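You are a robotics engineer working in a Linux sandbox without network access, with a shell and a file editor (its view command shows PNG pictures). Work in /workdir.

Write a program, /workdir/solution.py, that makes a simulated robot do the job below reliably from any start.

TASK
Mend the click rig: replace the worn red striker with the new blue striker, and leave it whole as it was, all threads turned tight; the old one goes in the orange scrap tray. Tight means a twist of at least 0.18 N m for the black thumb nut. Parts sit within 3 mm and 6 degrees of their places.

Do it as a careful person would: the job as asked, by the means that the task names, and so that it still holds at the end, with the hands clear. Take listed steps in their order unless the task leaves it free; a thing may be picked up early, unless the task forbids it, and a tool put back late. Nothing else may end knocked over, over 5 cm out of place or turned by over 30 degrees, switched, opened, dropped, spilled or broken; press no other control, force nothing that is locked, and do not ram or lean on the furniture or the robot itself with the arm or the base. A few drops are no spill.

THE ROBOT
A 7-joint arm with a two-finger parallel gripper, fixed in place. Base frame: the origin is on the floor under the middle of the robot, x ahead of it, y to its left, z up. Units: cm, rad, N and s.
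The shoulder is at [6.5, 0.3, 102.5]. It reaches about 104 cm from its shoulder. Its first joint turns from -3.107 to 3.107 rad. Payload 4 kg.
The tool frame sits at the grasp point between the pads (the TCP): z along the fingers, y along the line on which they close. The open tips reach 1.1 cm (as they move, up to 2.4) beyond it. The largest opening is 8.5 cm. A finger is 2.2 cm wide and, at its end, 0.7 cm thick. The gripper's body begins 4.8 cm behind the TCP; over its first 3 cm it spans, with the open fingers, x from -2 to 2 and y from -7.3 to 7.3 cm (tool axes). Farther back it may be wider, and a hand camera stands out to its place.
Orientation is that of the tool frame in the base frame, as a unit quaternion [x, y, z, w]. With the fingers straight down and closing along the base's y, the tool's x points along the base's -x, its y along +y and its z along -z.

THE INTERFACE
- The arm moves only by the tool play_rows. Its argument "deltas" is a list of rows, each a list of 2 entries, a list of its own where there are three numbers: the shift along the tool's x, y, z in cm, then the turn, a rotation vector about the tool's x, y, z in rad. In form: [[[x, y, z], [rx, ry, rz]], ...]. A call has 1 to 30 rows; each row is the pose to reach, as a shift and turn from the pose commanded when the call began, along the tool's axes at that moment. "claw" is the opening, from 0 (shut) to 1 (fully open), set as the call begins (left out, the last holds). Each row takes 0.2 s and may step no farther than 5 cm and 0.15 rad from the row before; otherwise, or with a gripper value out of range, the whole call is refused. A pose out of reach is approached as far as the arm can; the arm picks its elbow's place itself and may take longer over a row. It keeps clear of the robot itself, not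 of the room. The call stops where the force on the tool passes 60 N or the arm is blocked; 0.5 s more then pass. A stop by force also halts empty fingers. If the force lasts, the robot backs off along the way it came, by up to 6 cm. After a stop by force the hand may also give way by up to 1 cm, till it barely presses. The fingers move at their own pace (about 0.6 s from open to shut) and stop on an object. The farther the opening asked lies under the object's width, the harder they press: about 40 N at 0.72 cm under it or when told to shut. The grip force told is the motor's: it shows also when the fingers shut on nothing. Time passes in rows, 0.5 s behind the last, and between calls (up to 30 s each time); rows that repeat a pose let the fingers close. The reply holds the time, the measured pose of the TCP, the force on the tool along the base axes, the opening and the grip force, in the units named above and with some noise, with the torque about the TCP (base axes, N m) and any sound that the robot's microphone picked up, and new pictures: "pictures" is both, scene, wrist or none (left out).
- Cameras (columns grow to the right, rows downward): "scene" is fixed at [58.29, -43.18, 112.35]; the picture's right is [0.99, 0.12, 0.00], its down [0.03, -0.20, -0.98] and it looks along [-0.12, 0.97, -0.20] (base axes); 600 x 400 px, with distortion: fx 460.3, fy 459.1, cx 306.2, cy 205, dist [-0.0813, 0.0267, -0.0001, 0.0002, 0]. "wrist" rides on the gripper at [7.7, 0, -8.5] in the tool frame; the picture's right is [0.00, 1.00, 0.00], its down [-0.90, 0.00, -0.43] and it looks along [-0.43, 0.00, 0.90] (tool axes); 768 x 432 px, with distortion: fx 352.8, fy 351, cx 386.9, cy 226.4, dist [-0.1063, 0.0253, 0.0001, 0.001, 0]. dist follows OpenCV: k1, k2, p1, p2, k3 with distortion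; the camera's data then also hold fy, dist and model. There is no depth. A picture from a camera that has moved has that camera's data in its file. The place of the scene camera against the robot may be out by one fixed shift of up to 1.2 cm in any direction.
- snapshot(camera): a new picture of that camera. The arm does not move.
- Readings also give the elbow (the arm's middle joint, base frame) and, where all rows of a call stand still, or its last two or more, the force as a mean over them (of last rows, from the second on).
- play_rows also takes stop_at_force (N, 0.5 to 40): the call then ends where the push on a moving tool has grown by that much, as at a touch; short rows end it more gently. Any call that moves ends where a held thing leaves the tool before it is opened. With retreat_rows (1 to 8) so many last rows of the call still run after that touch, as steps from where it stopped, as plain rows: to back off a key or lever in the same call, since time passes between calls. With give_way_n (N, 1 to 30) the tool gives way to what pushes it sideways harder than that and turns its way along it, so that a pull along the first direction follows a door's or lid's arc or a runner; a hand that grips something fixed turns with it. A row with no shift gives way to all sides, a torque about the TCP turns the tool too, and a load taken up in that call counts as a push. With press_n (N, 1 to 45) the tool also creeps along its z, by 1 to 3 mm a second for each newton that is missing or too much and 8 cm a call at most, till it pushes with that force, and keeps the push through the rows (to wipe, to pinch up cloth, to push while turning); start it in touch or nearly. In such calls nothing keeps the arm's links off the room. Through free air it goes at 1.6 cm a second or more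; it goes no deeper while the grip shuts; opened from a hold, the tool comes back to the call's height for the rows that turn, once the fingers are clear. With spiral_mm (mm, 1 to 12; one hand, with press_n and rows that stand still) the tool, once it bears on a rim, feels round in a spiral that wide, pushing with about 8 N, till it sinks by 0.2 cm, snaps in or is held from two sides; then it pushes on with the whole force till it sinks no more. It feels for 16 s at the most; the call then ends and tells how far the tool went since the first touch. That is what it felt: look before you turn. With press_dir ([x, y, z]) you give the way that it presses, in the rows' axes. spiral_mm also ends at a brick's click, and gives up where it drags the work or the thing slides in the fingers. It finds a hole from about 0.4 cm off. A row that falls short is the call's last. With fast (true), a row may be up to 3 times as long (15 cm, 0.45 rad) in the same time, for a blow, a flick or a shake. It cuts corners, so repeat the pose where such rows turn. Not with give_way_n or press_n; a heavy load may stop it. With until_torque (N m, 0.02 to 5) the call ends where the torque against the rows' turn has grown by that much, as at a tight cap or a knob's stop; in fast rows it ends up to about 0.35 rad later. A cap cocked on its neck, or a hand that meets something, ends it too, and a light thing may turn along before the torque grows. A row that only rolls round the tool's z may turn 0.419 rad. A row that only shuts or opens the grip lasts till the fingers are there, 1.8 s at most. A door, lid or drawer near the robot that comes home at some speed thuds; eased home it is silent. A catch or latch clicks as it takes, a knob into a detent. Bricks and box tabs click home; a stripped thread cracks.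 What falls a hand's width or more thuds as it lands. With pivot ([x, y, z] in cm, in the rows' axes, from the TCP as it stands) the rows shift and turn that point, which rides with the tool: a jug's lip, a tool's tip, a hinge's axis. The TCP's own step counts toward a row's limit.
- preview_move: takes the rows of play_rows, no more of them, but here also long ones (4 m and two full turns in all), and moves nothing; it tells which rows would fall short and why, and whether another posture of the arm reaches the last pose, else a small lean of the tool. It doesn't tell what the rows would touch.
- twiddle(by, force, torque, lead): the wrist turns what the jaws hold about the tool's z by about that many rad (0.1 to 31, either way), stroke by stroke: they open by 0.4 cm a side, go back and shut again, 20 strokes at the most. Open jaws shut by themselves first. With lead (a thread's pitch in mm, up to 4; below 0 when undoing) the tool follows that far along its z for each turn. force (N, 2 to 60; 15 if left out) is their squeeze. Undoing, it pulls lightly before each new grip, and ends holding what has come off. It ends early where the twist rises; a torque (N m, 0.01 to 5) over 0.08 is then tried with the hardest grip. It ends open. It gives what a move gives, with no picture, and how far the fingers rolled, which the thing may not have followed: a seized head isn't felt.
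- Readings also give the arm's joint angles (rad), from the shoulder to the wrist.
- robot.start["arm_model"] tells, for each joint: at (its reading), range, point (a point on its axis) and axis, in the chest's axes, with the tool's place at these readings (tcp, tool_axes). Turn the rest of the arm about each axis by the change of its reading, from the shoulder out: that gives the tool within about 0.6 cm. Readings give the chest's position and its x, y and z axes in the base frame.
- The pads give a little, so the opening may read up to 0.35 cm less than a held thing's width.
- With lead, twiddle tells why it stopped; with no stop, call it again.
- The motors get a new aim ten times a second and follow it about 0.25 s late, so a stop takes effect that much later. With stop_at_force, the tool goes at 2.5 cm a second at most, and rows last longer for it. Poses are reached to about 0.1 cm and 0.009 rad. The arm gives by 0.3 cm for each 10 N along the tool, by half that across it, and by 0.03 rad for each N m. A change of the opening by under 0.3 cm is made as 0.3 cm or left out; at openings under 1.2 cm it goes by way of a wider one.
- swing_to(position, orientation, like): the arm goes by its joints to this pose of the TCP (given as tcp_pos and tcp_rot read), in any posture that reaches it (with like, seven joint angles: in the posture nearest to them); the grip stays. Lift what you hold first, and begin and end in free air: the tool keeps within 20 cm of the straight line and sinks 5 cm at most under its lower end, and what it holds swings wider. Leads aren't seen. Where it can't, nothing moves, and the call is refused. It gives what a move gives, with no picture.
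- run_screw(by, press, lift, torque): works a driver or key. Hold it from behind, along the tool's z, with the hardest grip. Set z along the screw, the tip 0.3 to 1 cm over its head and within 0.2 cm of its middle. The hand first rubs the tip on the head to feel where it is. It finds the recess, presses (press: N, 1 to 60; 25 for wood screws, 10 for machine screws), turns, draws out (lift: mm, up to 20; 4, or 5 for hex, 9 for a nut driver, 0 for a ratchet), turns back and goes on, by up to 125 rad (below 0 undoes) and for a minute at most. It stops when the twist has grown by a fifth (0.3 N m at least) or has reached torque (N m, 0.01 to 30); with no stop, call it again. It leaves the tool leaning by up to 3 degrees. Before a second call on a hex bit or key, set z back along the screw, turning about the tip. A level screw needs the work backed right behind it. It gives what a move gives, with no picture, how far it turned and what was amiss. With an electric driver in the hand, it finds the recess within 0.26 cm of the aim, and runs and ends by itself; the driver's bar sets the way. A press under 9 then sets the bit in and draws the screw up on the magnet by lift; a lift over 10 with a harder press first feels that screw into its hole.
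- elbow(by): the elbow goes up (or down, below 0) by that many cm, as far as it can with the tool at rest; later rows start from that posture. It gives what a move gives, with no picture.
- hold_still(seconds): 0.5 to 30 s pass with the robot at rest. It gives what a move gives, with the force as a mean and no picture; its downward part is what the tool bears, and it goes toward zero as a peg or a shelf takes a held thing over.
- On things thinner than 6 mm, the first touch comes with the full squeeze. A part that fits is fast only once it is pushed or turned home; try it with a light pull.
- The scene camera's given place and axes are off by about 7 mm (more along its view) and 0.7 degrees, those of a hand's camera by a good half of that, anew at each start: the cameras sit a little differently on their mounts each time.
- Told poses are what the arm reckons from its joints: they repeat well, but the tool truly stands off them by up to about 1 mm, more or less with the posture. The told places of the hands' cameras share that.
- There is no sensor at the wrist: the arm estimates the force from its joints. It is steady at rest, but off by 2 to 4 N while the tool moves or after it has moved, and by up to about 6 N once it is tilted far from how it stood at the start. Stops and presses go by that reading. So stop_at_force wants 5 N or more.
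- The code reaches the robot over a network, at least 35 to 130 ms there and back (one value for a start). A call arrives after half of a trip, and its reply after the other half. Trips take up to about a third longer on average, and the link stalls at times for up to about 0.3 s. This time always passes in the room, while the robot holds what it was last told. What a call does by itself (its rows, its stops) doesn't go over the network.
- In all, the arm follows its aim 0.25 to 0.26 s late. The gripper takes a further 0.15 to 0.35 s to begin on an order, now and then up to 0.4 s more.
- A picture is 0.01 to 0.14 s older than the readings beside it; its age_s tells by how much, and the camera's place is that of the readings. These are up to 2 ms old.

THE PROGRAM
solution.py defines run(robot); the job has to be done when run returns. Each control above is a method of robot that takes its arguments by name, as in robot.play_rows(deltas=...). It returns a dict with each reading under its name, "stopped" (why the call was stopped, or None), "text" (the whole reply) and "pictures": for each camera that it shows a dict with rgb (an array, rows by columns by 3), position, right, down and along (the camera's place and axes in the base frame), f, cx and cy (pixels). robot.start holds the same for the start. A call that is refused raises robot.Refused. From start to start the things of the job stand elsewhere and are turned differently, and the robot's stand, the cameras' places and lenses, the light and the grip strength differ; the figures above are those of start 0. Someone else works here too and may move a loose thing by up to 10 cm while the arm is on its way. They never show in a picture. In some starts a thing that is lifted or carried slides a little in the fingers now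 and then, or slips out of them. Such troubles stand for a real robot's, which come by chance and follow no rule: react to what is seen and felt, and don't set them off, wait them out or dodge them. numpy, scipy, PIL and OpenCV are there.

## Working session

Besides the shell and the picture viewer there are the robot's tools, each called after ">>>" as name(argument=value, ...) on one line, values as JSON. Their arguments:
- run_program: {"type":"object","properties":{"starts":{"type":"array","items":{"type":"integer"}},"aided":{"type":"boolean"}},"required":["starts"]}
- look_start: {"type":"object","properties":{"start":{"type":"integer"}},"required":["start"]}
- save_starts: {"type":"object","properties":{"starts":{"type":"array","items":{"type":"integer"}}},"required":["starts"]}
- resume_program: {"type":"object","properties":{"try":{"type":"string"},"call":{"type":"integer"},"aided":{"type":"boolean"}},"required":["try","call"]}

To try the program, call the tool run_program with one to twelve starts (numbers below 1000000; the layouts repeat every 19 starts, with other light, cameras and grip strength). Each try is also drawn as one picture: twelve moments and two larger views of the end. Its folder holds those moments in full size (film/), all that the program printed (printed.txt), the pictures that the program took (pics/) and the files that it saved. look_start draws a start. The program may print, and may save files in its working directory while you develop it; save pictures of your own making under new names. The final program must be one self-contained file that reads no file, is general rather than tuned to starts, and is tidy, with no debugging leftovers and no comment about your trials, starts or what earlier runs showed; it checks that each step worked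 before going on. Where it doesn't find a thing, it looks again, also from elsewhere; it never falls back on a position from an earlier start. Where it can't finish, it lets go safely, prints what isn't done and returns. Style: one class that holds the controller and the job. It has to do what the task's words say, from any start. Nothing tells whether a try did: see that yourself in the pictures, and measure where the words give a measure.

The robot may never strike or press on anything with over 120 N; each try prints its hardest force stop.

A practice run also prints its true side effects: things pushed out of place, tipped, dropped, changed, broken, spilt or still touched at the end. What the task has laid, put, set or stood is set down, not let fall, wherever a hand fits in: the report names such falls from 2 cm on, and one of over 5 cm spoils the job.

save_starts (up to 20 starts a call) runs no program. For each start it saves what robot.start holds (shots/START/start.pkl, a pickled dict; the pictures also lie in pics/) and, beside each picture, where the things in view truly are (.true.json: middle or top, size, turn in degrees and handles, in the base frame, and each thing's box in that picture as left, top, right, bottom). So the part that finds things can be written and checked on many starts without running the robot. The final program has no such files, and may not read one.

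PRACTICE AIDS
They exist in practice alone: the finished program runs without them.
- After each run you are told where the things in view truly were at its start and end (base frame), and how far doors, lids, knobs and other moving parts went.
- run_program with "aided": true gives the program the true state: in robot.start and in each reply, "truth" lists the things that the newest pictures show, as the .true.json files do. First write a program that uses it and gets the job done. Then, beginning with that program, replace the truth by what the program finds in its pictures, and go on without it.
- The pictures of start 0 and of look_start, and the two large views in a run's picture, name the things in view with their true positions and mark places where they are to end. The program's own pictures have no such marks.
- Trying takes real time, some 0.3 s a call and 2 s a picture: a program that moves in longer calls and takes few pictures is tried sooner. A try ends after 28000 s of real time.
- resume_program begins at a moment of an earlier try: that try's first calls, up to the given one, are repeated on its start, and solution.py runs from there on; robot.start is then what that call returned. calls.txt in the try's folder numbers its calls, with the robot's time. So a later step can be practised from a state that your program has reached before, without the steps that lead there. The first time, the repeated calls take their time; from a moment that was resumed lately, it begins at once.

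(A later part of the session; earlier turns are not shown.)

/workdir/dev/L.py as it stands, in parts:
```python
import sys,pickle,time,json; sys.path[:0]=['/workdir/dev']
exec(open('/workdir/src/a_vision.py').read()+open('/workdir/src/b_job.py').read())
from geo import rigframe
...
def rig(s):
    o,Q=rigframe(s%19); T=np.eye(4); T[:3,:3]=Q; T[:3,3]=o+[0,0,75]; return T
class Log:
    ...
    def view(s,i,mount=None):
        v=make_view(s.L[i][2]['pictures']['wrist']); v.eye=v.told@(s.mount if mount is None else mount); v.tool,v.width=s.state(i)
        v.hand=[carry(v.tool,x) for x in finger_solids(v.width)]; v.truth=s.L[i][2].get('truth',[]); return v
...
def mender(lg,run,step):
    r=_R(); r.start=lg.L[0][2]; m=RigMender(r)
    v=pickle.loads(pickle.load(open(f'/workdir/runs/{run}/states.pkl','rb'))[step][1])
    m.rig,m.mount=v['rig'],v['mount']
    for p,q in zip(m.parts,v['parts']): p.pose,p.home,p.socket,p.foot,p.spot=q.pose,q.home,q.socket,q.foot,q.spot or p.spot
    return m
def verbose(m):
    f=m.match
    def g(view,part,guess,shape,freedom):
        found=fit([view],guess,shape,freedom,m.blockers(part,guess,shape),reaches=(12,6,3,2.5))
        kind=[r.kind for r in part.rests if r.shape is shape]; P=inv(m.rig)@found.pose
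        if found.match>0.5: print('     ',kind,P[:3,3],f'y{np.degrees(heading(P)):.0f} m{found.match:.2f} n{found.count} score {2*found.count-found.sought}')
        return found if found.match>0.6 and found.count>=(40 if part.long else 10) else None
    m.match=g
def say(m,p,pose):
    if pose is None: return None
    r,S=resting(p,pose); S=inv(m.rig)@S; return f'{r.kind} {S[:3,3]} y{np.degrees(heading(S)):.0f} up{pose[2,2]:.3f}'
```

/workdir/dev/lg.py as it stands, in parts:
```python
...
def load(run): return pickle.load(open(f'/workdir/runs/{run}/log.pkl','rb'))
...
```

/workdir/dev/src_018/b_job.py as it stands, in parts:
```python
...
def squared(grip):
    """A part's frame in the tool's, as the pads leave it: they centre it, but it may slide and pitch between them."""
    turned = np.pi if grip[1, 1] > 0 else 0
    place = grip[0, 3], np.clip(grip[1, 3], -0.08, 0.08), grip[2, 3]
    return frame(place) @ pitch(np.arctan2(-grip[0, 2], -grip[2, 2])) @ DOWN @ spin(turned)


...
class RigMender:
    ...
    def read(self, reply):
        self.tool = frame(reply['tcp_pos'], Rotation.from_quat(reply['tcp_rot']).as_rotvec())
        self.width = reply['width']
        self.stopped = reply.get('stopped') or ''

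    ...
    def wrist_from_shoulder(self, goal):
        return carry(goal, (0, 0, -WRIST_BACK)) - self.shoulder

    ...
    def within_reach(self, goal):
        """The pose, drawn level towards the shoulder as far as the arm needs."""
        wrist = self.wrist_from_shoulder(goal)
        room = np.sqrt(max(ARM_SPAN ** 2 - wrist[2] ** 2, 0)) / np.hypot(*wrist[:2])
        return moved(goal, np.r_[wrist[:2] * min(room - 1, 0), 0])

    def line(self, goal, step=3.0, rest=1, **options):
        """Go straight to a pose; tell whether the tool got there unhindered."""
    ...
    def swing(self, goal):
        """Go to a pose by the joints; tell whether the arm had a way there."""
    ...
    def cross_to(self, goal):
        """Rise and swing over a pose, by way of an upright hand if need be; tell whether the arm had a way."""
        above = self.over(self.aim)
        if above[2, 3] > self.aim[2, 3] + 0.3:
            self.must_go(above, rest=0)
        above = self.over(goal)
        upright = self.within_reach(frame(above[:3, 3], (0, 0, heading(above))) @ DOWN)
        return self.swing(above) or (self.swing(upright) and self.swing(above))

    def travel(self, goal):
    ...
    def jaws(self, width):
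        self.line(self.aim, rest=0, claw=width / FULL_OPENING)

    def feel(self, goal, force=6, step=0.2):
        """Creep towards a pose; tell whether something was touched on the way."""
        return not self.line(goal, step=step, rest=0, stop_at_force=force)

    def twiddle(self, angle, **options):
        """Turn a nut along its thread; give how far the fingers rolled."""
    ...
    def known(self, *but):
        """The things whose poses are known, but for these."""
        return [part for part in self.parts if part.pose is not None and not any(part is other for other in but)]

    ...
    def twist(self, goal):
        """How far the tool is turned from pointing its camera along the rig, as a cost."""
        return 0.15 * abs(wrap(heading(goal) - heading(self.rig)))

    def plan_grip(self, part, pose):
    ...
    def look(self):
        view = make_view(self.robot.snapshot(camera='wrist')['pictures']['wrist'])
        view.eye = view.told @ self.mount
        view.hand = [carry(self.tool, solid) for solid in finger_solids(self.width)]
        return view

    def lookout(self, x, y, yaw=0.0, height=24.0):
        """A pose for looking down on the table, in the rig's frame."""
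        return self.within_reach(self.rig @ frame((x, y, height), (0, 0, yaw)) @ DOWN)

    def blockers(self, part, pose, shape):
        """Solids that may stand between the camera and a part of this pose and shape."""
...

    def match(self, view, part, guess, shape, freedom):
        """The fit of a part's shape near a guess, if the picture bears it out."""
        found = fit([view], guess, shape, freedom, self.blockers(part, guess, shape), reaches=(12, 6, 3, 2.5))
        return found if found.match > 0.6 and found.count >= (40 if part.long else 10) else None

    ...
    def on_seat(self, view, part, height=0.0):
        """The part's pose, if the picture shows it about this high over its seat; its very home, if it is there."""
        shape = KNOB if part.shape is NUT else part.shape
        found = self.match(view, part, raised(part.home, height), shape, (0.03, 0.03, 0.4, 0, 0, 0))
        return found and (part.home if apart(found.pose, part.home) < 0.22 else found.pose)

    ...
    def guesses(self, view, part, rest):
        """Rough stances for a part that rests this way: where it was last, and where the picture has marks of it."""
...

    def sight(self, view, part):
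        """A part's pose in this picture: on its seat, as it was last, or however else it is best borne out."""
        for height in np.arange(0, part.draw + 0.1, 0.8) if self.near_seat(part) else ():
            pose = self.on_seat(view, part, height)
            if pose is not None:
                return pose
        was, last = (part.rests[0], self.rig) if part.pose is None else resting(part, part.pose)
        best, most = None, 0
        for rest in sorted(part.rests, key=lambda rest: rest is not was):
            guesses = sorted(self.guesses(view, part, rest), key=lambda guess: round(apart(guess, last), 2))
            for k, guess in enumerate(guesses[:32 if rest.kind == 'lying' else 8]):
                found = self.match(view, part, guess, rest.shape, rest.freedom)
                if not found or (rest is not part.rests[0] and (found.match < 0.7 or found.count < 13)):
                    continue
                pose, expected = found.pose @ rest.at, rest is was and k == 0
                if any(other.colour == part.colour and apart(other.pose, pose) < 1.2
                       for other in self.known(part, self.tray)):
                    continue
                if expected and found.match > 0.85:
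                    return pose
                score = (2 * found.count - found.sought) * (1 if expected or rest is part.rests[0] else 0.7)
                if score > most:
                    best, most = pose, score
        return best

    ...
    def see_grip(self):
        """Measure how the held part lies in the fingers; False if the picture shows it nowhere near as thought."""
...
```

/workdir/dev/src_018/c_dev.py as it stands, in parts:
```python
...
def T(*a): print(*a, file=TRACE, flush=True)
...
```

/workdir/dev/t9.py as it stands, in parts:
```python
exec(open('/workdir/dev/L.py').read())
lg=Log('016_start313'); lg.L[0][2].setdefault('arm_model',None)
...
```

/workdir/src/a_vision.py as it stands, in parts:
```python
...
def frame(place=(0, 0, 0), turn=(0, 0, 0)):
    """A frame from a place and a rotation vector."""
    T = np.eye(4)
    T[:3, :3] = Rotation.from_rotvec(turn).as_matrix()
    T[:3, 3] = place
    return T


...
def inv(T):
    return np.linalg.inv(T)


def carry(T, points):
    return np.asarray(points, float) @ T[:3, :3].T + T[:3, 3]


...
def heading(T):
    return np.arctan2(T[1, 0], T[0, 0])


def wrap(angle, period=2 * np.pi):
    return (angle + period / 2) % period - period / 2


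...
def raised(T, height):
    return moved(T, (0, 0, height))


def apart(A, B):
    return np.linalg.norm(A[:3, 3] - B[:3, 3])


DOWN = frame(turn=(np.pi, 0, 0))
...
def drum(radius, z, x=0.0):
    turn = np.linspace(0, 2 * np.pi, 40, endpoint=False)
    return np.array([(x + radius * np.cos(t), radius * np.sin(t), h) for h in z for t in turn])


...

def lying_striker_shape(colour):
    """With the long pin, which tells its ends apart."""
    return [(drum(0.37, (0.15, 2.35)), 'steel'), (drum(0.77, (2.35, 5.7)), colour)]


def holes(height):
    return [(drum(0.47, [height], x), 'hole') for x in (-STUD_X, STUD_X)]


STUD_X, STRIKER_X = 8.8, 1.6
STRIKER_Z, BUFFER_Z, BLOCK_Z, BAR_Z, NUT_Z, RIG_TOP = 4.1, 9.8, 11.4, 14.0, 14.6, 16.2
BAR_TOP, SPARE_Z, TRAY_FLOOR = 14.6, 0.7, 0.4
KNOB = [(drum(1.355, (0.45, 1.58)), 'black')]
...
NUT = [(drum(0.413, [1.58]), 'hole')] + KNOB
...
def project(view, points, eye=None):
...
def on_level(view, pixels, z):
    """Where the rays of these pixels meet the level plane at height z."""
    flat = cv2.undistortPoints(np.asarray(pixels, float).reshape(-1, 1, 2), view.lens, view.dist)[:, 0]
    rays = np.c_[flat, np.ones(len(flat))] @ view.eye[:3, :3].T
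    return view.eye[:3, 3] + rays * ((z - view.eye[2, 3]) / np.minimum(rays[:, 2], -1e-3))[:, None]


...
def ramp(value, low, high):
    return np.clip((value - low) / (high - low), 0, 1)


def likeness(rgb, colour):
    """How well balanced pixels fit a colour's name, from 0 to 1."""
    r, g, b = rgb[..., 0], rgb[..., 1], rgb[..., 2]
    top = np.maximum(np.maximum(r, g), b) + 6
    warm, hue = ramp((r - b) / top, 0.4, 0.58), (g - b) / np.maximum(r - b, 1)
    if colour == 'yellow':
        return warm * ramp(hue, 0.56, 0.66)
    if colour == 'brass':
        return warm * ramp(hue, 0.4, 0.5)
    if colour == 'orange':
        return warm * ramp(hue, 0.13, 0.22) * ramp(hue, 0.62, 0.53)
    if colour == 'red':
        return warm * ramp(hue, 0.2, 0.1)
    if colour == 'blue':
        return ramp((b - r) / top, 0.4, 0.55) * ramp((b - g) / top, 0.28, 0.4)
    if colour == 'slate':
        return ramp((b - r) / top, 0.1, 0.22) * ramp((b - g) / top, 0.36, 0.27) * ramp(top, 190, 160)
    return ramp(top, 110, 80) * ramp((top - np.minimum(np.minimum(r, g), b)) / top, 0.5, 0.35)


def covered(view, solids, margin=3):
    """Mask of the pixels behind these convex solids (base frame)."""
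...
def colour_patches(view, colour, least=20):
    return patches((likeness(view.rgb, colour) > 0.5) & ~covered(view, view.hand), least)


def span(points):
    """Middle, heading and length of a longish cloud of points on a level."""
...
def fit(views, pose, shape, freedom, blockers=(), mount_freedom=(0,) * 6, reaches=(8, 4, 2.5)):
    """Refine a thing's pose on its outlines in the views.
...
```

View /workdir/v/ends.png

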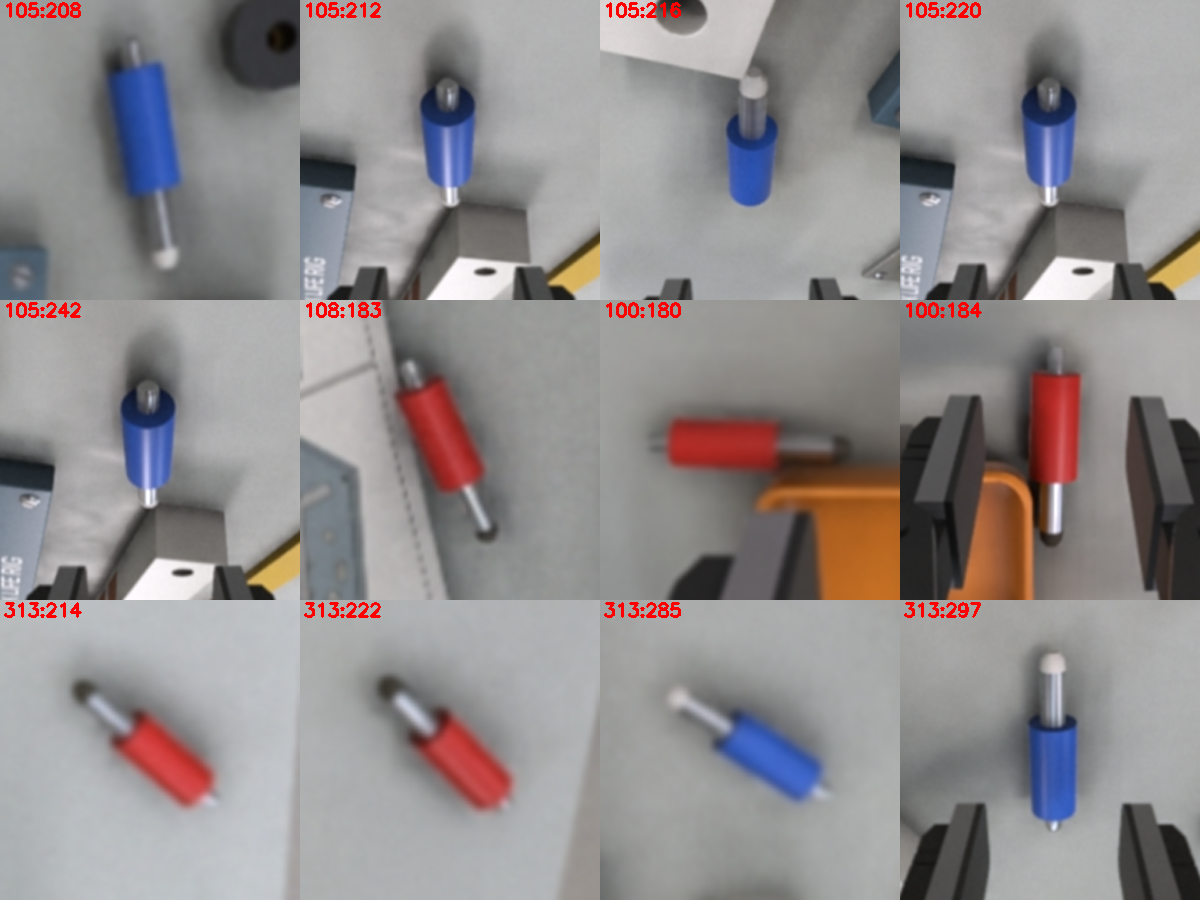

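```bash
cd /workdir && python3 - <<'E'
p='src/a_vision.py'; s=open(p).read()
old=s[s.index("def lying_striker_shape"):s.index("def holes(")]
new='''def lying_striker_shape(colour):
    """With its pins and its tip, dark when worn, which tell its ends apart."""
    return [(drum(0.77, (2.3, 5.7)), colour), (drum(0.36, (0.1, 0.6)), 'black' if colour == 'red' else 'white'),
            (drum(0.33, (0.6, 2.3)), 'steel'), (drum(0.28, (5.7, 6.45)), 'steel')]


'''
s=s.replace(old,new); open(p,'w').write(s)
p='src/b_job.py'; s=open(p).read()
s=s.replace('''    def match(self, view, part, guess, shape, freedom):''','''    def match(self, view, part, guess, shape, freedom, least=0.6):''')
s=s.replace('''return found if found.match > 0.6 and found.count >= (40 if part.long else 10) else None''','''return found if found.match > least and found.count >= (40 if part.long else 10) else None''')
old=s[s.index("                found = self.match(view, part, guess, rest.shape, rest.freedom)\n"):s.index("                if score > most:")]
new='''                expected, fallen = rest is was and k == 0, rest is not part.rests[0]
                least = (0.5 if expected else 0.7) if fallen else 0.6
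                found = self.match(view, part, guess, rest.shape, rest.freedom, least)
                if not found or (fallen and found.count < 13):
                    continue
                pose = found.pose @ rest.at
                if self.is_other(part, pose):
                    continue
                if expected and found.match > 0.85:
                    return pose
                score = (2 * found.count - found.sought) * (0.7 if fallen and not expected else 1)
'''
s=s.replace(old,new)
s=s.replace('''    def sight(self, view, part):''','''    def is_other(self, part, pose):
        """Whether a look-alike of the part is known to be at this pose."""
        middle = frame(np.mean(part.bounds, axis=0))
        return any(other.colour == part.colour and apart(other.pose @ middle, pose @ middle) < 1.5
                   for other in self.known(part, self.tray))

    def sight(self, view, part):''')
open(p,'w').write(s)
p='dev/L.py'; s=open(p).read()
s=s.replace("def g(view,part,guess,shape,freedom):","def g(view,part,guess,shape,freedom,least=0.6):").replace("found if found.match>0.6 and","found if found.match>least and"); open(p,'w').write(s)
E
cat > dev/t10.py <<'E'
exec(open('/workdir/dev/L.py').read())
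def scores(m,v,p):
    out={}; rest=p.rests[1]
    for g in list(m.guesses(v,p,rest))[:32]:
        f=fit([v],g,rest.shape,rest.freedom,m.blockers(p,g,rest.shape),reaches=(12,6,3,2.5))
        if f.match>0.45:
            k=int(np.degrees(heading(inv(m.rig)@f.pose))//30*30); e=(2*f.count-f.sought,round(f.match,2))
            out[k]=max(out.get(k,e),e)
    return ' '.join(f'y{k}:s{a},m{b}' for k,(a,b) in sorted(out.items()))
for run,step,k,snaps in (('018_start105',8,7,(208,212,216,220,224,230,234,242)),('018_start108',7,6,(183,)),('018_start100',7,6,(180,184)),('016_start313',5,6,(210,214,218,222,226,236,240)),('016_start313',7,7,(281,285,289,293,297,303,307,313,317)),('018_start110',1,0,(60,64,82,86)),('018_start101',1,0,(65,69,79)),('018_start107',1,0,(108,))):
    lg=Log(run); lg.L[0][2].setdefault('arm_model',None); m=mender(lg,run,step); p=m.parts[k]; print(run)
    for i in snaps:
        v=lg.view(i); r=m.sight(v,p); print(' ',i,scores(m,v,p) if k>5 else '','->',say(m,p,r))
        if r is not None: p.pose=r
E
time python3 dev/t10.py
```

```text
018_start105
  208 y-180:s26,m0.73 y-90:s1,m0.51 y-30:s1,m0.53 y0:s44,m0.84 y90:s-3,m0.45 -> lying [15.59 -8.04  0.  ] y16 up0.000
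  212 y-180:s19,m0.64 y0:s30,m0.78 -> lying [15.61 -8.05  0.  ] y16 up0.000
  216 y-180:s24,m0.71 y0:s42,m0.83 -> lying [15.68 -8.03  0.  ] y16 up0.000
  220 y-180:s15,m0.61 y0:s32,m0.8 -> lying [15.64 -8.05  0.  ] y16 up0.000
  224 y-180:s26,m0.72 y0:s45,m0.85 -> lying [15.72 -8.07  0.  ] y16 up0.000
  230 y-180:s7,m0.56 y-30:s-5,m0.46 y0:s40,m0.86 -> lying [15.58 -8.06  0.  ] y16 up0.000
  234 y-180:s17,m0.62 y0:s30,m0.77 -> lying [15.59 -8.05  0.  ] y16 up0.000
  242 y-180:s17,m0.62 y0:s29,m0.77 -> lying [15.53 -8.05  0.  ] y16 up0.000
018_start108
  183 y-180:s7,m0.57 y0:s25,m0.77 -> lying [-18.89  15.09  -0.  ] y16 up0.000
018_start100
  180 y-120:s7,m0.57 y0:s6,m0.69 y60:s32,m0.81 -> lying [-19.32   9.79  -0.  ] y89 up0.000
  184 y-120:s22,m0.63 y60:s42,m0.76 -> lying [-19.38   9.87   0.  ] y87 up0.000
016_start313
  210 y-150:s35,m0.93 y30:s3,m0.54 -> lying [-21.7  -19.65  -0.  ] y-135 up0.000
  214 y-150:s32,m0.94 y30:s0,m0.5 -> lying [-21.7  -19.63   0.  ] y-135 up0.000
  218 y-150:s33,m0.95 y30:s1,m0.51 -> lying [-21.67 -19.65   0.  ] y-135 up0.000
  222 y-150:s28,m0.89 y30:s-2,m0.47 -> lying [-21.71 -19.65   0.  ] y-135 up0.000
  226 y-150:s42,m0.8 y30:s24,m0.7 -> lying [-21.86 -19.78   0.  ] y-135 up0.000
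  236 y-150:s40,m0.86 y30:s3,m0.53 -> lying [-21.69 -19.67   0.  ] y-134 up0.000
  240 y-150:s34,m0.79 y30:s20,m0.64 -> lying [-21.63 -19.64   0.  ] y-135 up0.000
016_start313
  281 y-150:s23,m0.74 y-90:s2,m0.67 y0:s1,m0.67 y30:s-1,m0.49 y90:s6,m0.69 y120:s4,m0.62 -> lying [ 16.39 -11.83  -0.  ] y-126 up0.000
  285 y-150:s29,m0.87 y-120:s5,m1.0 y0:s2,m0.58 y30:s6,m0.58 y120:s8,m0.75 -> lying [ 16.39 -11.83   0.  ] y-126 up0.000
  289 y-150:s27,m0.83 y-120:s7,m0.73 y-90:s6,m0.71 y0:s1,m0.55 y30:s2,m0.52 y90:s6,m0.69 -> lying [ 16.4  -11.81   0.  ] y-126 up0.000
  293 y-150:s28,m0.85 y-120:s-2,m0.48 y30:s0,m0.5 -> lying [ 16.4  -11.79   0.  ] y-127 up0.000
  297 y-150:s45,m0.78 y30:s22,m0.64 -> lying [ 16.34 -11.85   0.  ] y-126 up0.000
  303 y-150:s38,m0.84 y-120:s10,m0.69 y-90:s12,m0.7 y30:s8,m0.57 y120:s3,m0.71 -> lying [ 16.39 -11.8    0.  ] y-126 up0.000
  307 y-150:s48,m0.79 y30:s22,m0.64 -> lying [ 16.35 -11.84   0.  ] y-126 up0.000
  313 y-150:s28,m0.78 y-120:s0,m0.5 y30:s2,m0.52 -> lying [ 16.41 -11.83   0.  ] y-126 up0.000
  317 y-150:s44,m0.76 y30:s0,m0.5 -> lying [ 16.33 -11.87   0.  ] y-126 up0.000
018_start110
  60  -> None
  64  -> None
  82  -> None
  86  -> None
018_start101
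  65  -> lying [-16.7 -19.    0. ] y62 up0.000
  69  -> lying [-16.73 -18.97   0.  ] y64 up0.000
  79  -> lying [-16.74 -19.     0.  ] y64 up0.000
018_start107
  108  -> None
real	0m46.862s
user	0m46.786s
sys	0m0.424s
```

```bash
cd /workdir && cat > /tmp/q3.py <<'E'
exec(open('/workdir/dev/L.py').read())
run='018_start110'; lg=Log(run); m=mender(lg,run,1); p=m.nuts[0]; p.pose=m.rig@frame((-20.25,-8.63,19.98)); verbose(m); ims=[]
for i in (56,60,64,70,74,78,82,86):
    v=lg.view(i); r=m.sight(v,p); print(' ',i,'->',say(m,p,r))
    if r is not None: p.pose=r
    u=project(v,carry(m.rig,(-17.3,2.2,1.3))); d=np.linalg.norm(carry(m.rig,(-17.3,2.2,1.3))-v.eye[:3,3]); rr=int(352*5/d)
    a=cv2.resize(cv2.getRectSubPix(np.clip(v.rgb[:,:,::-1],0,255).astype(np.uint8),(2*rr,2*rr),(float(u[0]),float(u[1]))),(250,250),interpolation=cv2.INTER_CUBIC); cv2.putText(a,f'{i}',(3,16),0,0.6,(0,0,255),2); ims.append(a)
cv2.imwrite('v/ends.png',np.vstack([np.hstack(ims[k:k+4]) for k in (0,4)]))
E
python3 /tmp/q3.py
```

```text
      ['lying'] [-10.7   0.6  -0. ] y-95 m0.55 n11 score 2
      ['lying'] [-10.65   1.17  -0.  ] y85 m0.60 n12 score 4
      ['lying'] [-11.66   4.37   1.  ] y179 m0.59 n10 score 3
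  56 -> None
      ['lying'] [-17.75   1.85  -0.  ] y-141 m0.78 n14 score 10
      ['lying'] [-17.3    2.22  -0.  ] y38 m0.83 n15 score 12
      ['lying'] [1.36 2.91 1.  ] y-171 m1.00 n3 score 3
      ['lying'] [1.39 2.41 1.  ] y-127 m1.00 n3 score 3
      ['lying'] [1.53 3.04 1.  ] y143 m0.75 n3 score 2
      ['lying'] [2.02 2.69 1.  ] y-40 m0.67 n2 score 1
      ['lying'] [1.94 3.03 1.  ] y7 m1.00 n2 score 2
      ['lying'] [1.53 2.99 1.  ] y54 m0.60 n3 score 1
  60 -> lying [-17.3    2.22  -0.  ] y38 up0.000
      ['lying'] [-17.25   2.35   0.  ] y34 m0.54 n28 score 4
      ['lying'] [-43.49  14.64   0.  ] y-6 m0.71 n5 score 3
      ['lying'] [-43.59  14.45   0.  ] y-92 m0.86 n6 score 5
      ['lying'] [-43.57  15.01   0.  ] y88 m0.88 n7 score 6
      ['lying'] [-43.61  14.77   0.  ] y106 m0.62 n5 score 2
      ['lying'] [-44.06  14.7    0.  ] y175 m0.71 n5 score 3
      ['standing'] [-43.57  14.54  -0.  ] y38 m1.00 n7 score 7
      ['upturned'] [-44.63  14.82  -0.  ] y38 m1.00 n7 score 7
  64 -> lying [-17.25   2.35   0.  ] y34 up0.000
      ['lying'] [-17.29   2.3    0.  ] y34 m0.59 n13 score 4
  70 -> lying [-17.29   2.3    0.  ] y34 up0.000
      ['lying'] [-16.99   2.25   0.  ] y16 m0.83 n10 score 8
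      ['lying'] [-1.73 -0.9   1.  ] y-37 m0.62 n5 score 2
  74 -> None
      ['lying'] [-17.33   2.31   0.  ] y34 m0.65 n15 score 7
      ['lying'] [-11.78   1.67   0.  ] y-180 m0.73 n8 score 5
      ['lying'] [-10.85   1.36   0.  ] y93 m0.75 n6 score 4
      ['lying'] [-11.8    4.01   0.  ] y-179 m0.73 n8 score 5
      ['lying'] [-10.81   0.79   0.  ] y-87 m0.56 n5 score 1
      ['lying'] [-11.34   1.85   1.  ] y2 m0.59 n10 score 3
      ['lying'] [-11.9    1.83   1.  ] y-179 m0.83 n10 score 8
      ['lying'] [-11.78   1.65   0.  ] y-179 m0.73 n8 score 5
      ['lying'] [-10.95   1.51   1.  ] y93 m0.71 n5 score 3
      ['lying'] [-10.83   1.31   0.  ] y92 m0.62 n5 score 2
      ['lying'] [-10.93   0.9    1.  ] y-88 m0.71 n5 score 3
      ['lying'] [-10.81   0.75   0.  ] y-88 m0.71 n5 score 3
  78 -> lying [-17.33   2.31   0.  ] y34 up0.000
      ['lying'] [-17.23   2.33   0.  ] y30 m0.86 n18 score 15
  82 -> lying [-17.23   2.33   0.  ] y30 up0.000
      ['lying'] [-42.94  16.46   0.  ] y120 m0.80 n4 score 3
  86 -> None
```

View /workdir/v/ends.png

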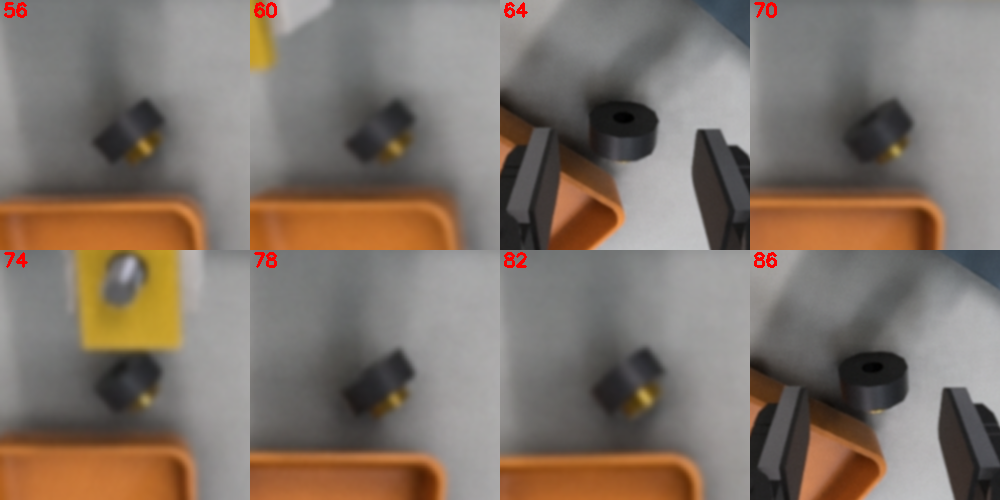

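```bash
cd /workdir && cat > /tmp/q4.py <<'E'
exec(open('/workdir/dev/L.py').read())
import glob,re
for f in sorted(glob.glob('/workdir/runs/01[348]_start*/trace.txt')):
    run=f.split('/')[-2]; lg=Log(run); out=[]; snap=None
    for l in open(f):
        m=re.match(r'\[(\d+)\] snap',l)
        if m: snap=int(m[1])
        m=re.match(r'\s+(?:match|sight) \w+ thumb nut (?:standing )?\[\s*(\S+)\s+(\S+)\s+(\S+)\s*\]',l)
        if m:
            p=np.array([float(x) for x in m.groups()])
            v=lg.view(snap); P=lg.rig@frame(p); k=covered(v,[carry(P,drum(1.15,(0.6,1.58)))],0)&~covered(v,v.hand)
            ring=covered(v,[carry(P,drum(2.2,(0,1.58)))],0)&~covered(v,[carry(P,drum(1.5,(0,1.58)))],1)&~covered(v,v.hand)
            top=v.rgb.max(-1)+6
            if k.sum()>30: out.append(f"{'T' if p[2]<1 else 's'}{np.percentile(top[k],50):.0f}/{np.percentile(top[k],85):.0f}/{np.percentile(top[ring],10):.0f}")
    print(run,' '.join(out[:10]))
E
python3 /tmp/q4.py
```

```text
013_start190 s61/66/114 s58/67/105 s61/65/70 s58/66/74 T54/56/138 T58/66/128 s63/71/119 T59/61/146 T59/66/132 s73/76/109
013_start192 s53/58/112 s51/58/102 s54/58/68 s53/58/69 T55/58/145 T54/59/134 s66/70/128 T58/61/149 T56/62/137 s63/66/111
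013_start193 s54/58/117 s50/56/99 s55/58/64 s51/56/65 T57/60/139 T54/59/131 s54/60/104 T61/64/146 T57/63/133 s54/58/52
013_start194 s51/54/105 s47/52/97 s53/56/65 s49/54/66 T57/59/140 T54/60/129 s51/57/121 T61/64/147 T57/64/134 s53/56/66
013_start195 s44/52/111 s36/48/95 s46/53/63 s39/51/61 T54/56/144 T46/48/131 s41/47/124 T58/61/150 T48/53/137 s40/50/54
013_start196 s63/69/93 s63/76/89 s68/75/64 s65/75/69 T56/59/121 T67/77/102 s71/82/97 T60/64/127 T67/77/109 s68/78/69
013_start197 s55/58/121 s53/59/112 s53/56/61 s52/56/64 T56/58/148 T55/59/138 s58/64/135 T60/63/152 T57/61/140 s55/57/80
013_start201 s52/56/99 s47/54/98 s52/55/63 s47/53/63
013_start202 s64/71/107 s62/71/100 s63/68/79 s61/70/79 T58/61/146 T64/71/137 s74/76/132 T62/64/150 T64/72/139 s67/72/75
013_start206 s61/65/88 s56/64/92 s57/67/93 s60/64/65 s59/67/66
013_start207 s60/64/125 s54/62/102 s52/56/42 s46/52/62 s51/55/39 s45/51/62 s52/56/37 s44/50/61 s51/55/35 s45/51/62
013_start208 s52/55/105 s47/52/93 s51/54/60 s47/52/62 T55/57/145 T53/59/136 s60/62/134 T60/62/152 T56/63/139 s50/54/52
014_start305 s59/63/118 s55/63/110 s55/58/58 s53/59/62 T60/61/141 T56/62/132 s59/65/130 T60/63/144 T58/65/135 s62/66/113
014_start312 s58/63/113 s54/62/103 T50/90/136 T55/102/136 T54/101/135 T55/103/136 T54/100/136
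014_start313 s53/56/113 s50/57/103 s53/56/72 s51/55/72 T54/57/144 T53/57/133 s55/61/118 T56/58/150 T52/56/133 s62/64/110
014_start314 s62/67/83 s57/66/101 s65/70/68 s59/68/67 T58/59/128 T62/70/119 s75/80/114 T57/59/132 T57/60/133 T54/59/131
014_start315 s61/65/107 s57/66/89 s64/69/71 s59/67/70 T57/61/124 T63/72/106 s71/81/96 T62/66/129 T64/72/110 s63/72/73
014_start317 s59/62/95 s52/61/101 s52/62/98 s58/61/59 s53/60/57 T58/61/144 T56/64/122 s59/67/111 T65/69/148 T61/69/128
014_start318 s63/69/123 s58/68/115 s63/69/76 s60/69/74 T62/65/135 T63/72/117 s67/77/99 T58/61/135 T61/69/119 s70/76/111
014_start319 s58/61/128 s54/60/112 s56/58/66 s52/56/68
014_start320 s62/66/102 s57/68/86 s64/70/66 s60/70/63 T60/63/119 T65/75/96 s65/77/86 T63/67/124 T69/81/103 s65/77/64
014_start321 s54/58/97 s55/65/97 s56/61/53 s52/62/59 T57/60/118 T57/66/96 s62/74/93 T63/67/124 T61/72/96 s80/90/99
014_start322 s60/63/106 s56/63/98 s57/60/69 s54/60/73 T58/61/145 T58/64/137 s60/67/112 T62/65/153 T61/68/140 s57/63/77
014_start340 s60/64/111 s55/63/105 s53/57/72 s53/60/73 T56/58/137 T57/63/129 s76/83/123 T59/62/142 T59/66/128 s59/65/76
018_start100 s44/56/112 s40/55/100 s45/55/65 s40/52/65
018_start101 s60/64/95 s56/63/105 s56/65/102
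018_start102 s58/62/114 s56/64/108 s57/60/63 s54/59/63 s57/61/71 s53/58/65 s57/61/73 s53/58/67 s57/60/70 s54/59/70
018_start103 s48/51/98 s44/50/112 s42/48/106 s48/52/64 s44/49/64 T46/89/141 T53/57/136 T42/46/126 T97/130/98
018_start104 s61/66/107 s56/66/94 s65/70/78 s59/69/76
018_start105 s65/68/88 s57/67/88 s57/67/90 s68/73/63 s60/70/64
018_start106 s56/59/110 s52/60/95 T58/60/130 T55/60/120 s57/60/67 s52/57/63 T55/121/136
018_start107 s53/56/110 s49/56/95
018_start108 s55/58/115 s51/58/105 s55/59/69 s51/57/68
018_start109 s59/64/129 s57/65/121 T62/65/127 T66/78/103 s59/64/62 s56/64/67
018_start110 s61/66/120 s57/66/111
018_start111 s57/60/114 s51/59/100 s56/59/67 s52/59/66
```

```bash
cd /workdir && python3 - <<'E'
p='src/a_vision.py'; s=open(p).read()
s=s.replace("return ramp(top, 110, 80) * ramp(","return ramp(top, 100, 74) * ramp("); open(p,'w').write(s)
E
python3 /tmp/q3.py | grep -v "n[0-9] "; cat > dev/t11.py <<'E'
# regression: every logged sighting of a nut, redone
exec(open('/workdir/dev/L.py').read())
import glob,re
from multiprocessing import Pool
def one(f):
    run=f.split('/')[-2]; lg=Log(run); out=[]; snap=None; step=0
    for l in open(f):
        m=re.match(r'\[(\d+)\] snap',l)
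        if m: snap=int(m[1])
        m=re.match(r'\s+(?:match|sight) \w+ thumb nut (?:standing )?\[\s*(\S+)\s+(\S+)\s+(\S+)\s*\]',l)
        if m:
            p=np.array([float(x) for x in m.groups()]); v=lg.view(snap); P=lg.rig@frame(p)
            studs=[carry(lg.rig,drum(0.4,(BAR_TOP+1.6,RIG_TOP),x)) for x in (-STUD_X,STUD_X)]
            f=fit([v],P,NUT if p[2]<1 else KNOB,(1,1,0,0,0,0) if p[2]<1 else (0.03,0.03,0.4,0,0,0),reaches=(12,6,3,2.5))
            out.append((p[2]<1,f.match,f.count,apart(f.pose,P),run,snap))
    return out
R=sum(Pool(8).map(one,sorted(glob.glob('/workdir/runs/01[34]_start*/trace.txt'))),[])
for t in (True,False):
    r=[x for x in R if x[0]==t and '312' not in x[4]]; a=np.array([x[1:4] for x in r]); print(t,len(r),np.percentile(a,[0,5,50,95,100],axis=0).T, sorted(r,key=lambda x:x[1])[:3])
E
python3 dev/t11.py; sed -i 's/ramp(top, 100, 74)/ramp(top, 110, 80)/' src/a_vision.py; python3 dev/t11.py
```

```text
  56 -> None
      ['lying'] [-17.77   1.8   -0.  ] y-139 m0.83 n15 score 12
      ['lying'] [-17.31   2.23  -0.  ] y45 m0.67 n12 score 6
  60 -> lying [-17.77   1.8   -0.  ] y-139 up0.000
      ['lying'] [-17.72   2.03   0.  ] y-146 m0.56 n29 score 6
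  64 -> lying [-17.72   2.03   0.  ] y-146 up0.000
      ['lying'] [-17.76   1.97   0.  ] y-146 m0.82 n18 score 14
  70 -> lying [-17.76   1.97   0.  ] y-146 up0.000
      ['lying'] [-17.65   1.97   0.  ] y-149 m0.71 n10 score 6
      ['lying'] [-18.43   2.23  -0.  ] y-73 m0.56 n10 score 2
      ['lying'] [-18.37   2.25  -0.  ] y-82 m0.59 n10 score 3
      ['lying'] [-18.61   3.04  -0.  ] y-5 m0.58 n11 score 3
      ['lying'] [-17.22   2.28  -0.  ] y36 m0.71 n10 score 6
      ['lying'] [-18.46   2.81  -0.  ] y98 m0.59 n10 score 3
      ['lying'] [-18.61   2.77  -0.  ] y107 m0.56 n10 score 2
  74 -> None
      ['lying'] [-17.8    1.99   0.  ] y-146 m0.68 n15 score 8
      ['lying'] [-43.6  -21.07   0.  ] y2 m0.92 n11 score 10
      ['lying'] [-44.14 -21.08   0.  ] y-179 m0.92 n11 score 10
  78 -> lying [-17.8    1.99   0.  ] y-146 up0.000
      ['lying'] [-17.74   2.02   0.  ] y-149 m0.82 n18 score 14
      ['lying'] [-18.6    2.09  -0.  ] y-70 m0.59 n13 score 4
      ['lying'] [-18.71   2.23  -0.  ] y-83 m0.55 n12 score 2
      ['lying'] [-17.25   2.34  -0.  ] y34 m0.77 n17 score 12
      ['lying'] [-17.74   2.01  -0.  ] y-145 m0.68 n15 score 8
      ['lying'] [-18.82   2.59  -0.  ] y117 m0.55 n12 score 2
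      ['lying'] [-18.78   2.62  -0.  ] y110 m0.59 n13 score 4
  82 -> lying [-17.74   2.02   0.  ] y-149 up0.000
  86 -> None
True 78 [[ 0.81  0.86  1.    1.    1.  ]
 [37.   39.   56.   69.15 71.  ]
 [ 0.    0.    0.    0.01  0.01]] [(np.True_, np.float64(0.8088235294117647), np.int64(55), np.float64(0.003857547290280326), '014_start320', 316), (np.True_, np.float64(0.8260869565217391), np.int64(57), np.float64(0.004859295584972879), '014_start321', 288), (np.True_, np.float64(0.8382352941176471), np.int64(57), np.float64(0.0016554306536940618), '014_start320', 291)]
False 151 [[ 0.57  0.66  0.83  1.    1.  ]
 [11.   14.5  40.   50.   52.  ]
 [ 0.    0.    0.01  0.02  0.05]] [(np.False_, np.float64(0.5652173913043478), np.int64(13), np.float64(0.004467716917754572), '013_start195', 37), (np.False_, np.float64(0.6), np.int64(12), np.float64(0.023734586779374334), '013_start207', 37), (np.False_, np.float64(0.6086956521739131), np.int64(14), np.float64(0.013655498927647655), '013_start208', 37)]
True 78 [[ 0.8   0.83  1.    1.    1.  ]
 [37.   38.   55.   69.15 71.  ]
 [ 0.    0.    0.    0.01  0.01]] [(np.True_, np.float64(0.7971014492753623), np.int64(55), np.float64(0.004478850024615345), '014_start321', 288), (np.True_, np.float64(0.8088235294117647), np.int64(55), np.float64(0.002222151646828444), '014_start320', 291), (np.True_, np.float64(0.8088235294117647), np.int64(55), np.float64(0.004119534106337997), '014_start320', 316)]
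False 151 [[ 0.57  0.66  0.82  0.98  1.  ]
 [11.   15.   40.   49.   52.  ]
 [ 0.    0.    0.01  0.02  0.05]] [(np.False_, np.float64(0.5652173913043478), np.int64(13), np.float64(0.004806637986949495), '013_start195', 37), (np.False_, np.float64(0.6086956521739131), np.int64(14), np.float64(0.008550226183666208), '013_start208', 37), (np.False_, np.float64(0.6111111111111112), np.int64(11), np.float64(0.011767238795750612), '014_start317', 37)]
```

```bash
cd /workdir && cat > /tmp/q5.py <<'E'
exec(open('/workdir/dev/L.py').read())
run='018_start110'; lg=Log(run); m=mender(lg,run,1); p=m.nuts[0]; p.pose=m.rig@frame((-20.25,-8.63,19.98))
for i in (56,86):
    v=lg.view(i)
    for pt in colour_patches(v,'black'):
        mid,yaw,L=span(on_level(v,pt,m.rig[2,3]+1.35)); q=carry(inv(m.rig),mid)
        if np.hypot(q[0]+17.3,q[1]-2.2)<5: print(i,len(pt),q,L)
    if i==86: p.pose=m.rig@frame((-17.23,2.33,0),(0,0,0.52))@p.rests[1].at
    S=m.rig@frame((-17.3,2.22,0),(0,0,0.66)); r=p.rests[1]
    for b in ([],m.blockers(p,S,r.shape)):
        f=fit([v],S,r.shape,r.freedom,b,reaches=(12,6,3,2.5)); print(f.match,f.count,f.sought)
    u=project(v,carry(S,(0,0,1.3))).astype(int); print((v.rgb.max(-1)+6)[u[1]-24:u[1]+25:4,u[0]-36:u[0]+37:4].astype(int))
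E
python3 /tmp/q5.py
```

```text
56 1296 [-18.75   3.1    1.35] 6.109021955723389
0.8571428571428571 24 28
0.8571428571428571 24 28
[[134 132 131 130 127 119 110 105 106 117 130 135 139 147 159 163 165 165 167]
 [135 133 132 130 125 118 107 101  99 110 124 135 140 148 157 162 164 166 167]
 [135 132 130 128 126 118 105  97  95 101 117 127 134 142 153 159 161 163 167]
 [132 131 128 124 121 113 101  94  90  94 106 112 120 130 141 148 154 158 163]
 [128 126 124 119 114 108  97  90  85  85  85  51  60 111 126 142 151 156 161]
 [125 123 119 114 108 103  96  87  77  77  65  56  49  70 119 138 150 154 159]
 [122 121 117 112 108 100  92  80  60  73  78  65  53  60 109 130 144 152 159]
 [121 118 116 112 106  98  85  53  47  57  78  76  72  90 100 124 141 151 160]
 [122 118 113 111 107 103  66  43  46  48  61 156 105  91 107 125 137 149 158]
 [121 116 113 112 106 103  96  58  43  48  79 109 125  87 113 129 139 148 157]
 [118 111 108 107 105  99  96  89  56  74  82  78  77  92 118 128 138 148 157]
 [113 106 103  98  97  97  92  83  77  74  75  77  85  96 114 126 131 142 154]
 [101  95  93  87  87  87  84  78  76  74  73  74  82  90 101 109 117 132 149]]
86 6624 [-18.19   4.21   1.35] 7.179974936587259
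0.5 26 52
0.5 26 52
[[ 83  77  74  72  71  68  68  69  77  90  93  98 104 109 119 131 143 151 156]
 [ 78  69  65  64  64  51  38  33  33  34  31  32  39  48  83 126 138 148 157]
 [ 73  61  54  43  30  27  29  29  29  31  31  32  34  33  35  47 102 144 156]
 [ 63  49  32  30  29  32  32  30  27  26  28  33  36  36  36  36  42 137 157]
 [ 61  35  31  31  32  33  30  13  14   9   9  17  35  37  38  38  38  96 155]
 [ 66  31  30  33  31  32  29  13  14   9   9  28  34  37  37  37  38 103 157]
 [ 70  33  31  32  31  30  32  32  31  32  33  33  35  35  37  35  45 111 160]
 [ 68  39  31  29  31  31  32  33  33  32  33  34  34  35  36  42  54 108 160]
 [ 65  46  35  32  31  32  33  32  33  33  33  36  36  42  47  48  56 104 161]
 [ 60  50  37  37  41  47  52  56  54  60  71  67  59  53  46  47  56 100 163]
 [ 53  53  39  39  42  50  63  79  79  77  79  72  60  54  47  47  54 102 167]
 [ 46  48  41  37  43  49  62  80  81  75  79  71  60  54  48  46  54 142 173]
 [ 36  39  41  37  41  48  60  79  81  74  77  73  62  57  49  45  77 172 173]]
```

```bash
cd /workdir && python3 - <<'E'
p='src/b_job.py'; s=open(p).read()
def rep(a,b):
    global s
    assert s.count(a)==1,(s.count(a),a); s=s.replace(a,b)
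rep("least = (0.5 if expected else 0.7) if fallen else 0.6","least = (0.45 if expected else 0.7) if fallen else 0.6")
rep("best, most = None, 0\n","best, most = None, -np.inf\n")
rep("""        self.width = reply['width']
""","""        self.width, self.joints = reply['width'], reply['joint angles']
""")
rep('''        """Rise and swing over a pose, by way of an upright hand if need be; tell whether the arm had a way."""''',
    '''        """Rise and swing over a pose, if need be by way of an upright hand; tell whether the arm had a way."""''')
rep('''        upright = self.within_reach(frame(above[:3, 3], (0, 0, heading(above))) @ DOWN)
        return self.swing(above) or (self.swing(upright) and self.swing(above))
''','''        detours = self.within_reach(frame(above[:3, 3], (0, 0, heading(above))) @ DOWN), self.lookout(0, -10, height=28)
        return self.swing(above) or any(self.swing(detour) and self.swing(above) for detour in detours)
''')
rep('''        """How far the tool is turned from pointing its camera along the rig, as a cost."""
        return 0.15 * abs(wrap(heading(goal) - heading(self.rig)))
''','''        """The cost of turning the camera away from along the rig, and of a long roll of the wrist with a load."""
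        wrist = self.wrist_from_shoulder(goal)
        roll = abs(wrap(heading(goal) - np.arctan2(wrist[1], wrist[0])) - self.joints[6]) if self.held else 0
        return 0.15 * abs(wrap(heading(goal) - heading(self.rig))) + 0.2 * max(roll - 1, 0)
''')
open(p,'w').write(s)
E
cat > /tmp/q6.py <<'E'
exec(open('/workdir/dev/L.py').read())
run='014_start305'; lg=Log(run); m=mender(lg,run,1)
for i in (40,46,49,71,74,200,300):
    r=lg.L[i][2]
    if 'joint angles' not in r: continue
    m.read(r); w=m.wrist_from_shoulder(m.tool); print(i,np.array(m.joints),wrap(heading(m.tool)-np.arctan2(w[1],w[0])))
E
python3 /tmp/q6.py; cat > /tmp/body.py <<'E'
def body(m,spy):
    nut=m.nuts[1]; m.read(spy.start); m.aim=m.tool
    nut.pose=raised(nut.home,0.74); top=m.aim
    def see():
        m.line(raised(m.aim,3.5),step=0.8); m.on_seat(m.look(),nut,0.74); m.line(raised(m.aim,-3.5),step=0.5,stop_at_force=10)
    T('plain pull'); m.jaws(0)
    free=m.line(raised(m.aim,1.2),step=0.2,rest=2,stop_at_force=8); T('free',free)
    if free:
        m.held,m.grip=nut,squared(inv(top)@nut.pose); m.see_grip(); m.held=None
        m.feel(raised(top,-0.5),6); 
    m.jaws(4.4); m.line(top); see()
    T('in then out'); m.twiddle(5); m.twiddle(-15); 
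    if 'come off' in m.stopped: return
    m.line(top); see()
    m.jaws(0); free=m.line(raised(m.aim,1.2),step=0.2,rest=2,stop_at_force=15); T('free',free); m.look()
E
python3 dev/res.py 018_start102 2 /tmp/body.py; sed -n 84,88p runs/018_start102/calls.txt
```

```text
40 [-0.25  0.51  0.02  1.46 -0.01  1.16 -1.3 ] -1.3256334322931118
46 [-0.83  0.79 -1.09  1.47  0.71  1.31  3.01] -2.7185443523255994
49 [-0.81  0.59  0.03  1.26 -0.02  1.29 -0.73] -0.7484068224861984
71 [-0.88  0.77 -0.62  1.2   0.42  1.28  2.89] -3.114219939056584
74 [-0.98  0.55 -0.01  1.34  0.    1.26 -0.61] -0.6162063587601527
200 [-0.39  0.65  0.02  1.49 -0.01  1.   -1.16] -1.1835005811259462
300 [-0.02  0.52  0.37  1.48 -0.18  1.18 -0.93] -1.100139712435777
resume at call 58
84 549.6 s snapshot
85 551.0 s play_rows
86 553.4 s play_rows
87 594.4 s twiddle
88 665.1 s twiddle
```

>>> resume_program(try="018_start102", call=86, aided=true)

```text
start 102: the program ran to its end; ended at 601 s after 11 calls; force stops 0; side effects: rig nut is still touched; picture: runs/019_start102/film.png
truly, at the start (base frame, cm): new blue striker middle [71.8, 17.3, 79.0], turned -45.0 degrees; blue striker middle [54.5, 28.9, 82.4], turned -45.0 degrees; orange buffer middle [52.3, 31.2, 85.5], turned -45.0 degrees; orange buffer middle [54.5, 28.9, 85.5], turned -45.0 degrees; white coil block middle [53.4, 30.1, 87.7], turned -45.0 degrees; yellow clamp bar middle [53.4, 30.1, 89.3], turned -45.0 degrees; black thumb nut middle [47.2, 36.3, 90.4], turned -45.0 degrees; black thumb nut middle [59.6, 23.8, 90.4], turned -45.0 degrees; worn red striker middle [52.3, 31.2, 82.4], turned -45.0 degrees; orange scrap tray top [37.8, 51.3, 75.4], turned -45.0 degrees; orange scrap tray middle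 [37.8, 51.3, 76.2], turned -45.0 degrees; right mouse button middle [53.3, 32.5, 78.9], turned to -0.0 degrees (shut 0.0, open 1.0); scroll wheel middle [54.0, 30.7, 78.6], turned to -0.0 degrees (shut 0.0, open 360.0); left mouse button middle [55.9, 30.0, 78.9], turned to -0.0 degrees (shut 0.0, open 1.0); finished mouse middle [56.5, 33.1, 78.1], turned -45.0 degrees
truly, at the end (base frame, cm): new blue striker middle [71.8, 17.3, 79.0], turned -45.0 degrees; blue striker middle [54.5, 28.9, 82.4], turned -45.0 degrees; orange buffer middle [52.3, 31.2, 85.5], turned -45.0 degrees; orange buffer middle [54.5, 28.9, 85.5], turned -45.0 degrees; white coil block middle [53.4, 30.1, 87.7], turned -45.0 degrees; yellow clamp bar middle [53.4, 30.1, 89.3], turned -45.0 degrees; black thumb nut middle [28.2, 38.9, 75.8], turned 132.0 degrees; black thumb nut middle [59.6, 23.8, 91.6], turned 40.0 degrees; worn red striker middle [52.3, 31.2, 82.4], turned -45.0 degrees; orange scrap tray top [37.8, 51.3, 75.4], turned -45.0 degrees; left mouse button middle [55.9, 30.0, 78.9], turned to -0.0 degrees (shut 0.0, open 1.0); scroll wheel middle [54.0, 30.7, 78.6], turned to -0.0 degrees (shut 0.0, open 360.0); frosted light guide middle [57.2, 33.9, 79.0], turned -45.0 degrees; right mouse button middle [53.3, 32.5, 78.9], turned to -0.0 degrees (shut 0.0, open 1.0); finished mouse middle [56.5, 33.1, 78.1], turned -45.0 degrees; white palm cover middle [59.2, 35.9, 78.6], turned -45.0 degrees
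truly, parts that move: right mouse button turns from 0 (shut) to 1 (open) degrees: -0 at the start, -0 to -0 on the way, -0 at the end; scroll wheel turns from 0 (shut) to 360 (open) degrees: -0 at the start, -0 to -0 on the way, -0 at the end; left mouse button turns from 0 (shut) to 1 (open) degrees: -0 at the start, -0 to -0 on the way, -0 at the end; yellow thumb button slides from 0 (shut) to 1 (open) mm: -0 at the start, -0 to -0 on the way, -0 at the end; yellow speed button slides from 0 (shut) to 1 (open) mm: -0 at the start, -0 to -0 on the way, -0 at the end
```

```bash
cd /workdir; cut -c1-240 runs/019_start102/trace.txt
```

```text
plain pull
[1] play_ t=555.3 [ 8.82  0.08 18.08] y0.2 w=2.73 Fz=-1.5 claw=0.00 
[2] play_ t=557.5 [ 8.81  0.   19.22] y0.0 w=2.73 Fz=-2.4 stop_at_force=8.00 
free True
[3] snap wrist
      fit m0.96 n50
      fit m0.96 n50
    grip True [0.02 0.04 2.71] p0.1 err [-0.05 -0.12 -0.06] tilt 0
[4] play_ t=560.3 [ 8.79  0.07 18.08] y0.0 w=2.73 Fz=-1.2 stop_at_force=6.00 stopped in row 9 TOUCH
[5] play_ t=561.5 [ 8.8   0.06 18.07] y0.0 w=4.41 Fz=-1.6 claw=0.52 
[6] play_ t=562.5 [ 8.8   0.06 18.08] y0.0 w=4.41 Fz=-1.6  
[7] play_ t=564.4 [ 8.76 -0.01 21.53] y0.0 w=4.41 Fz=-3.9  
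[8] snap wrist
      fit m0.90 n43
    on_seat right thumb nut [ 8.8   0.01 15.39] y-0.0 err [-0.08 -0.07  0.02] tilt 0
[9] play_ t=566.9 [ 8.8  -0.01 18.03] y0.0 w=4.41 Fz=-2.3 stop_at_force=10.00 
in then out
[10] twidd t=588.7 [ 8.87  0.09 17.91] y-106.1 w=4.1 Fz=-0.8 by=5.00 lead=1.25 force=30.00 fingers rolled: 4.992
[11] twidd t=601.1 [ 8.92  0.02 18.53] y-156.0 w=2.69 Fz=-1.6 by=-15.00 lead=-1.25 force=30.00 fingers rolled: -5.411 | stopped: it has come off its thread and is still held
```

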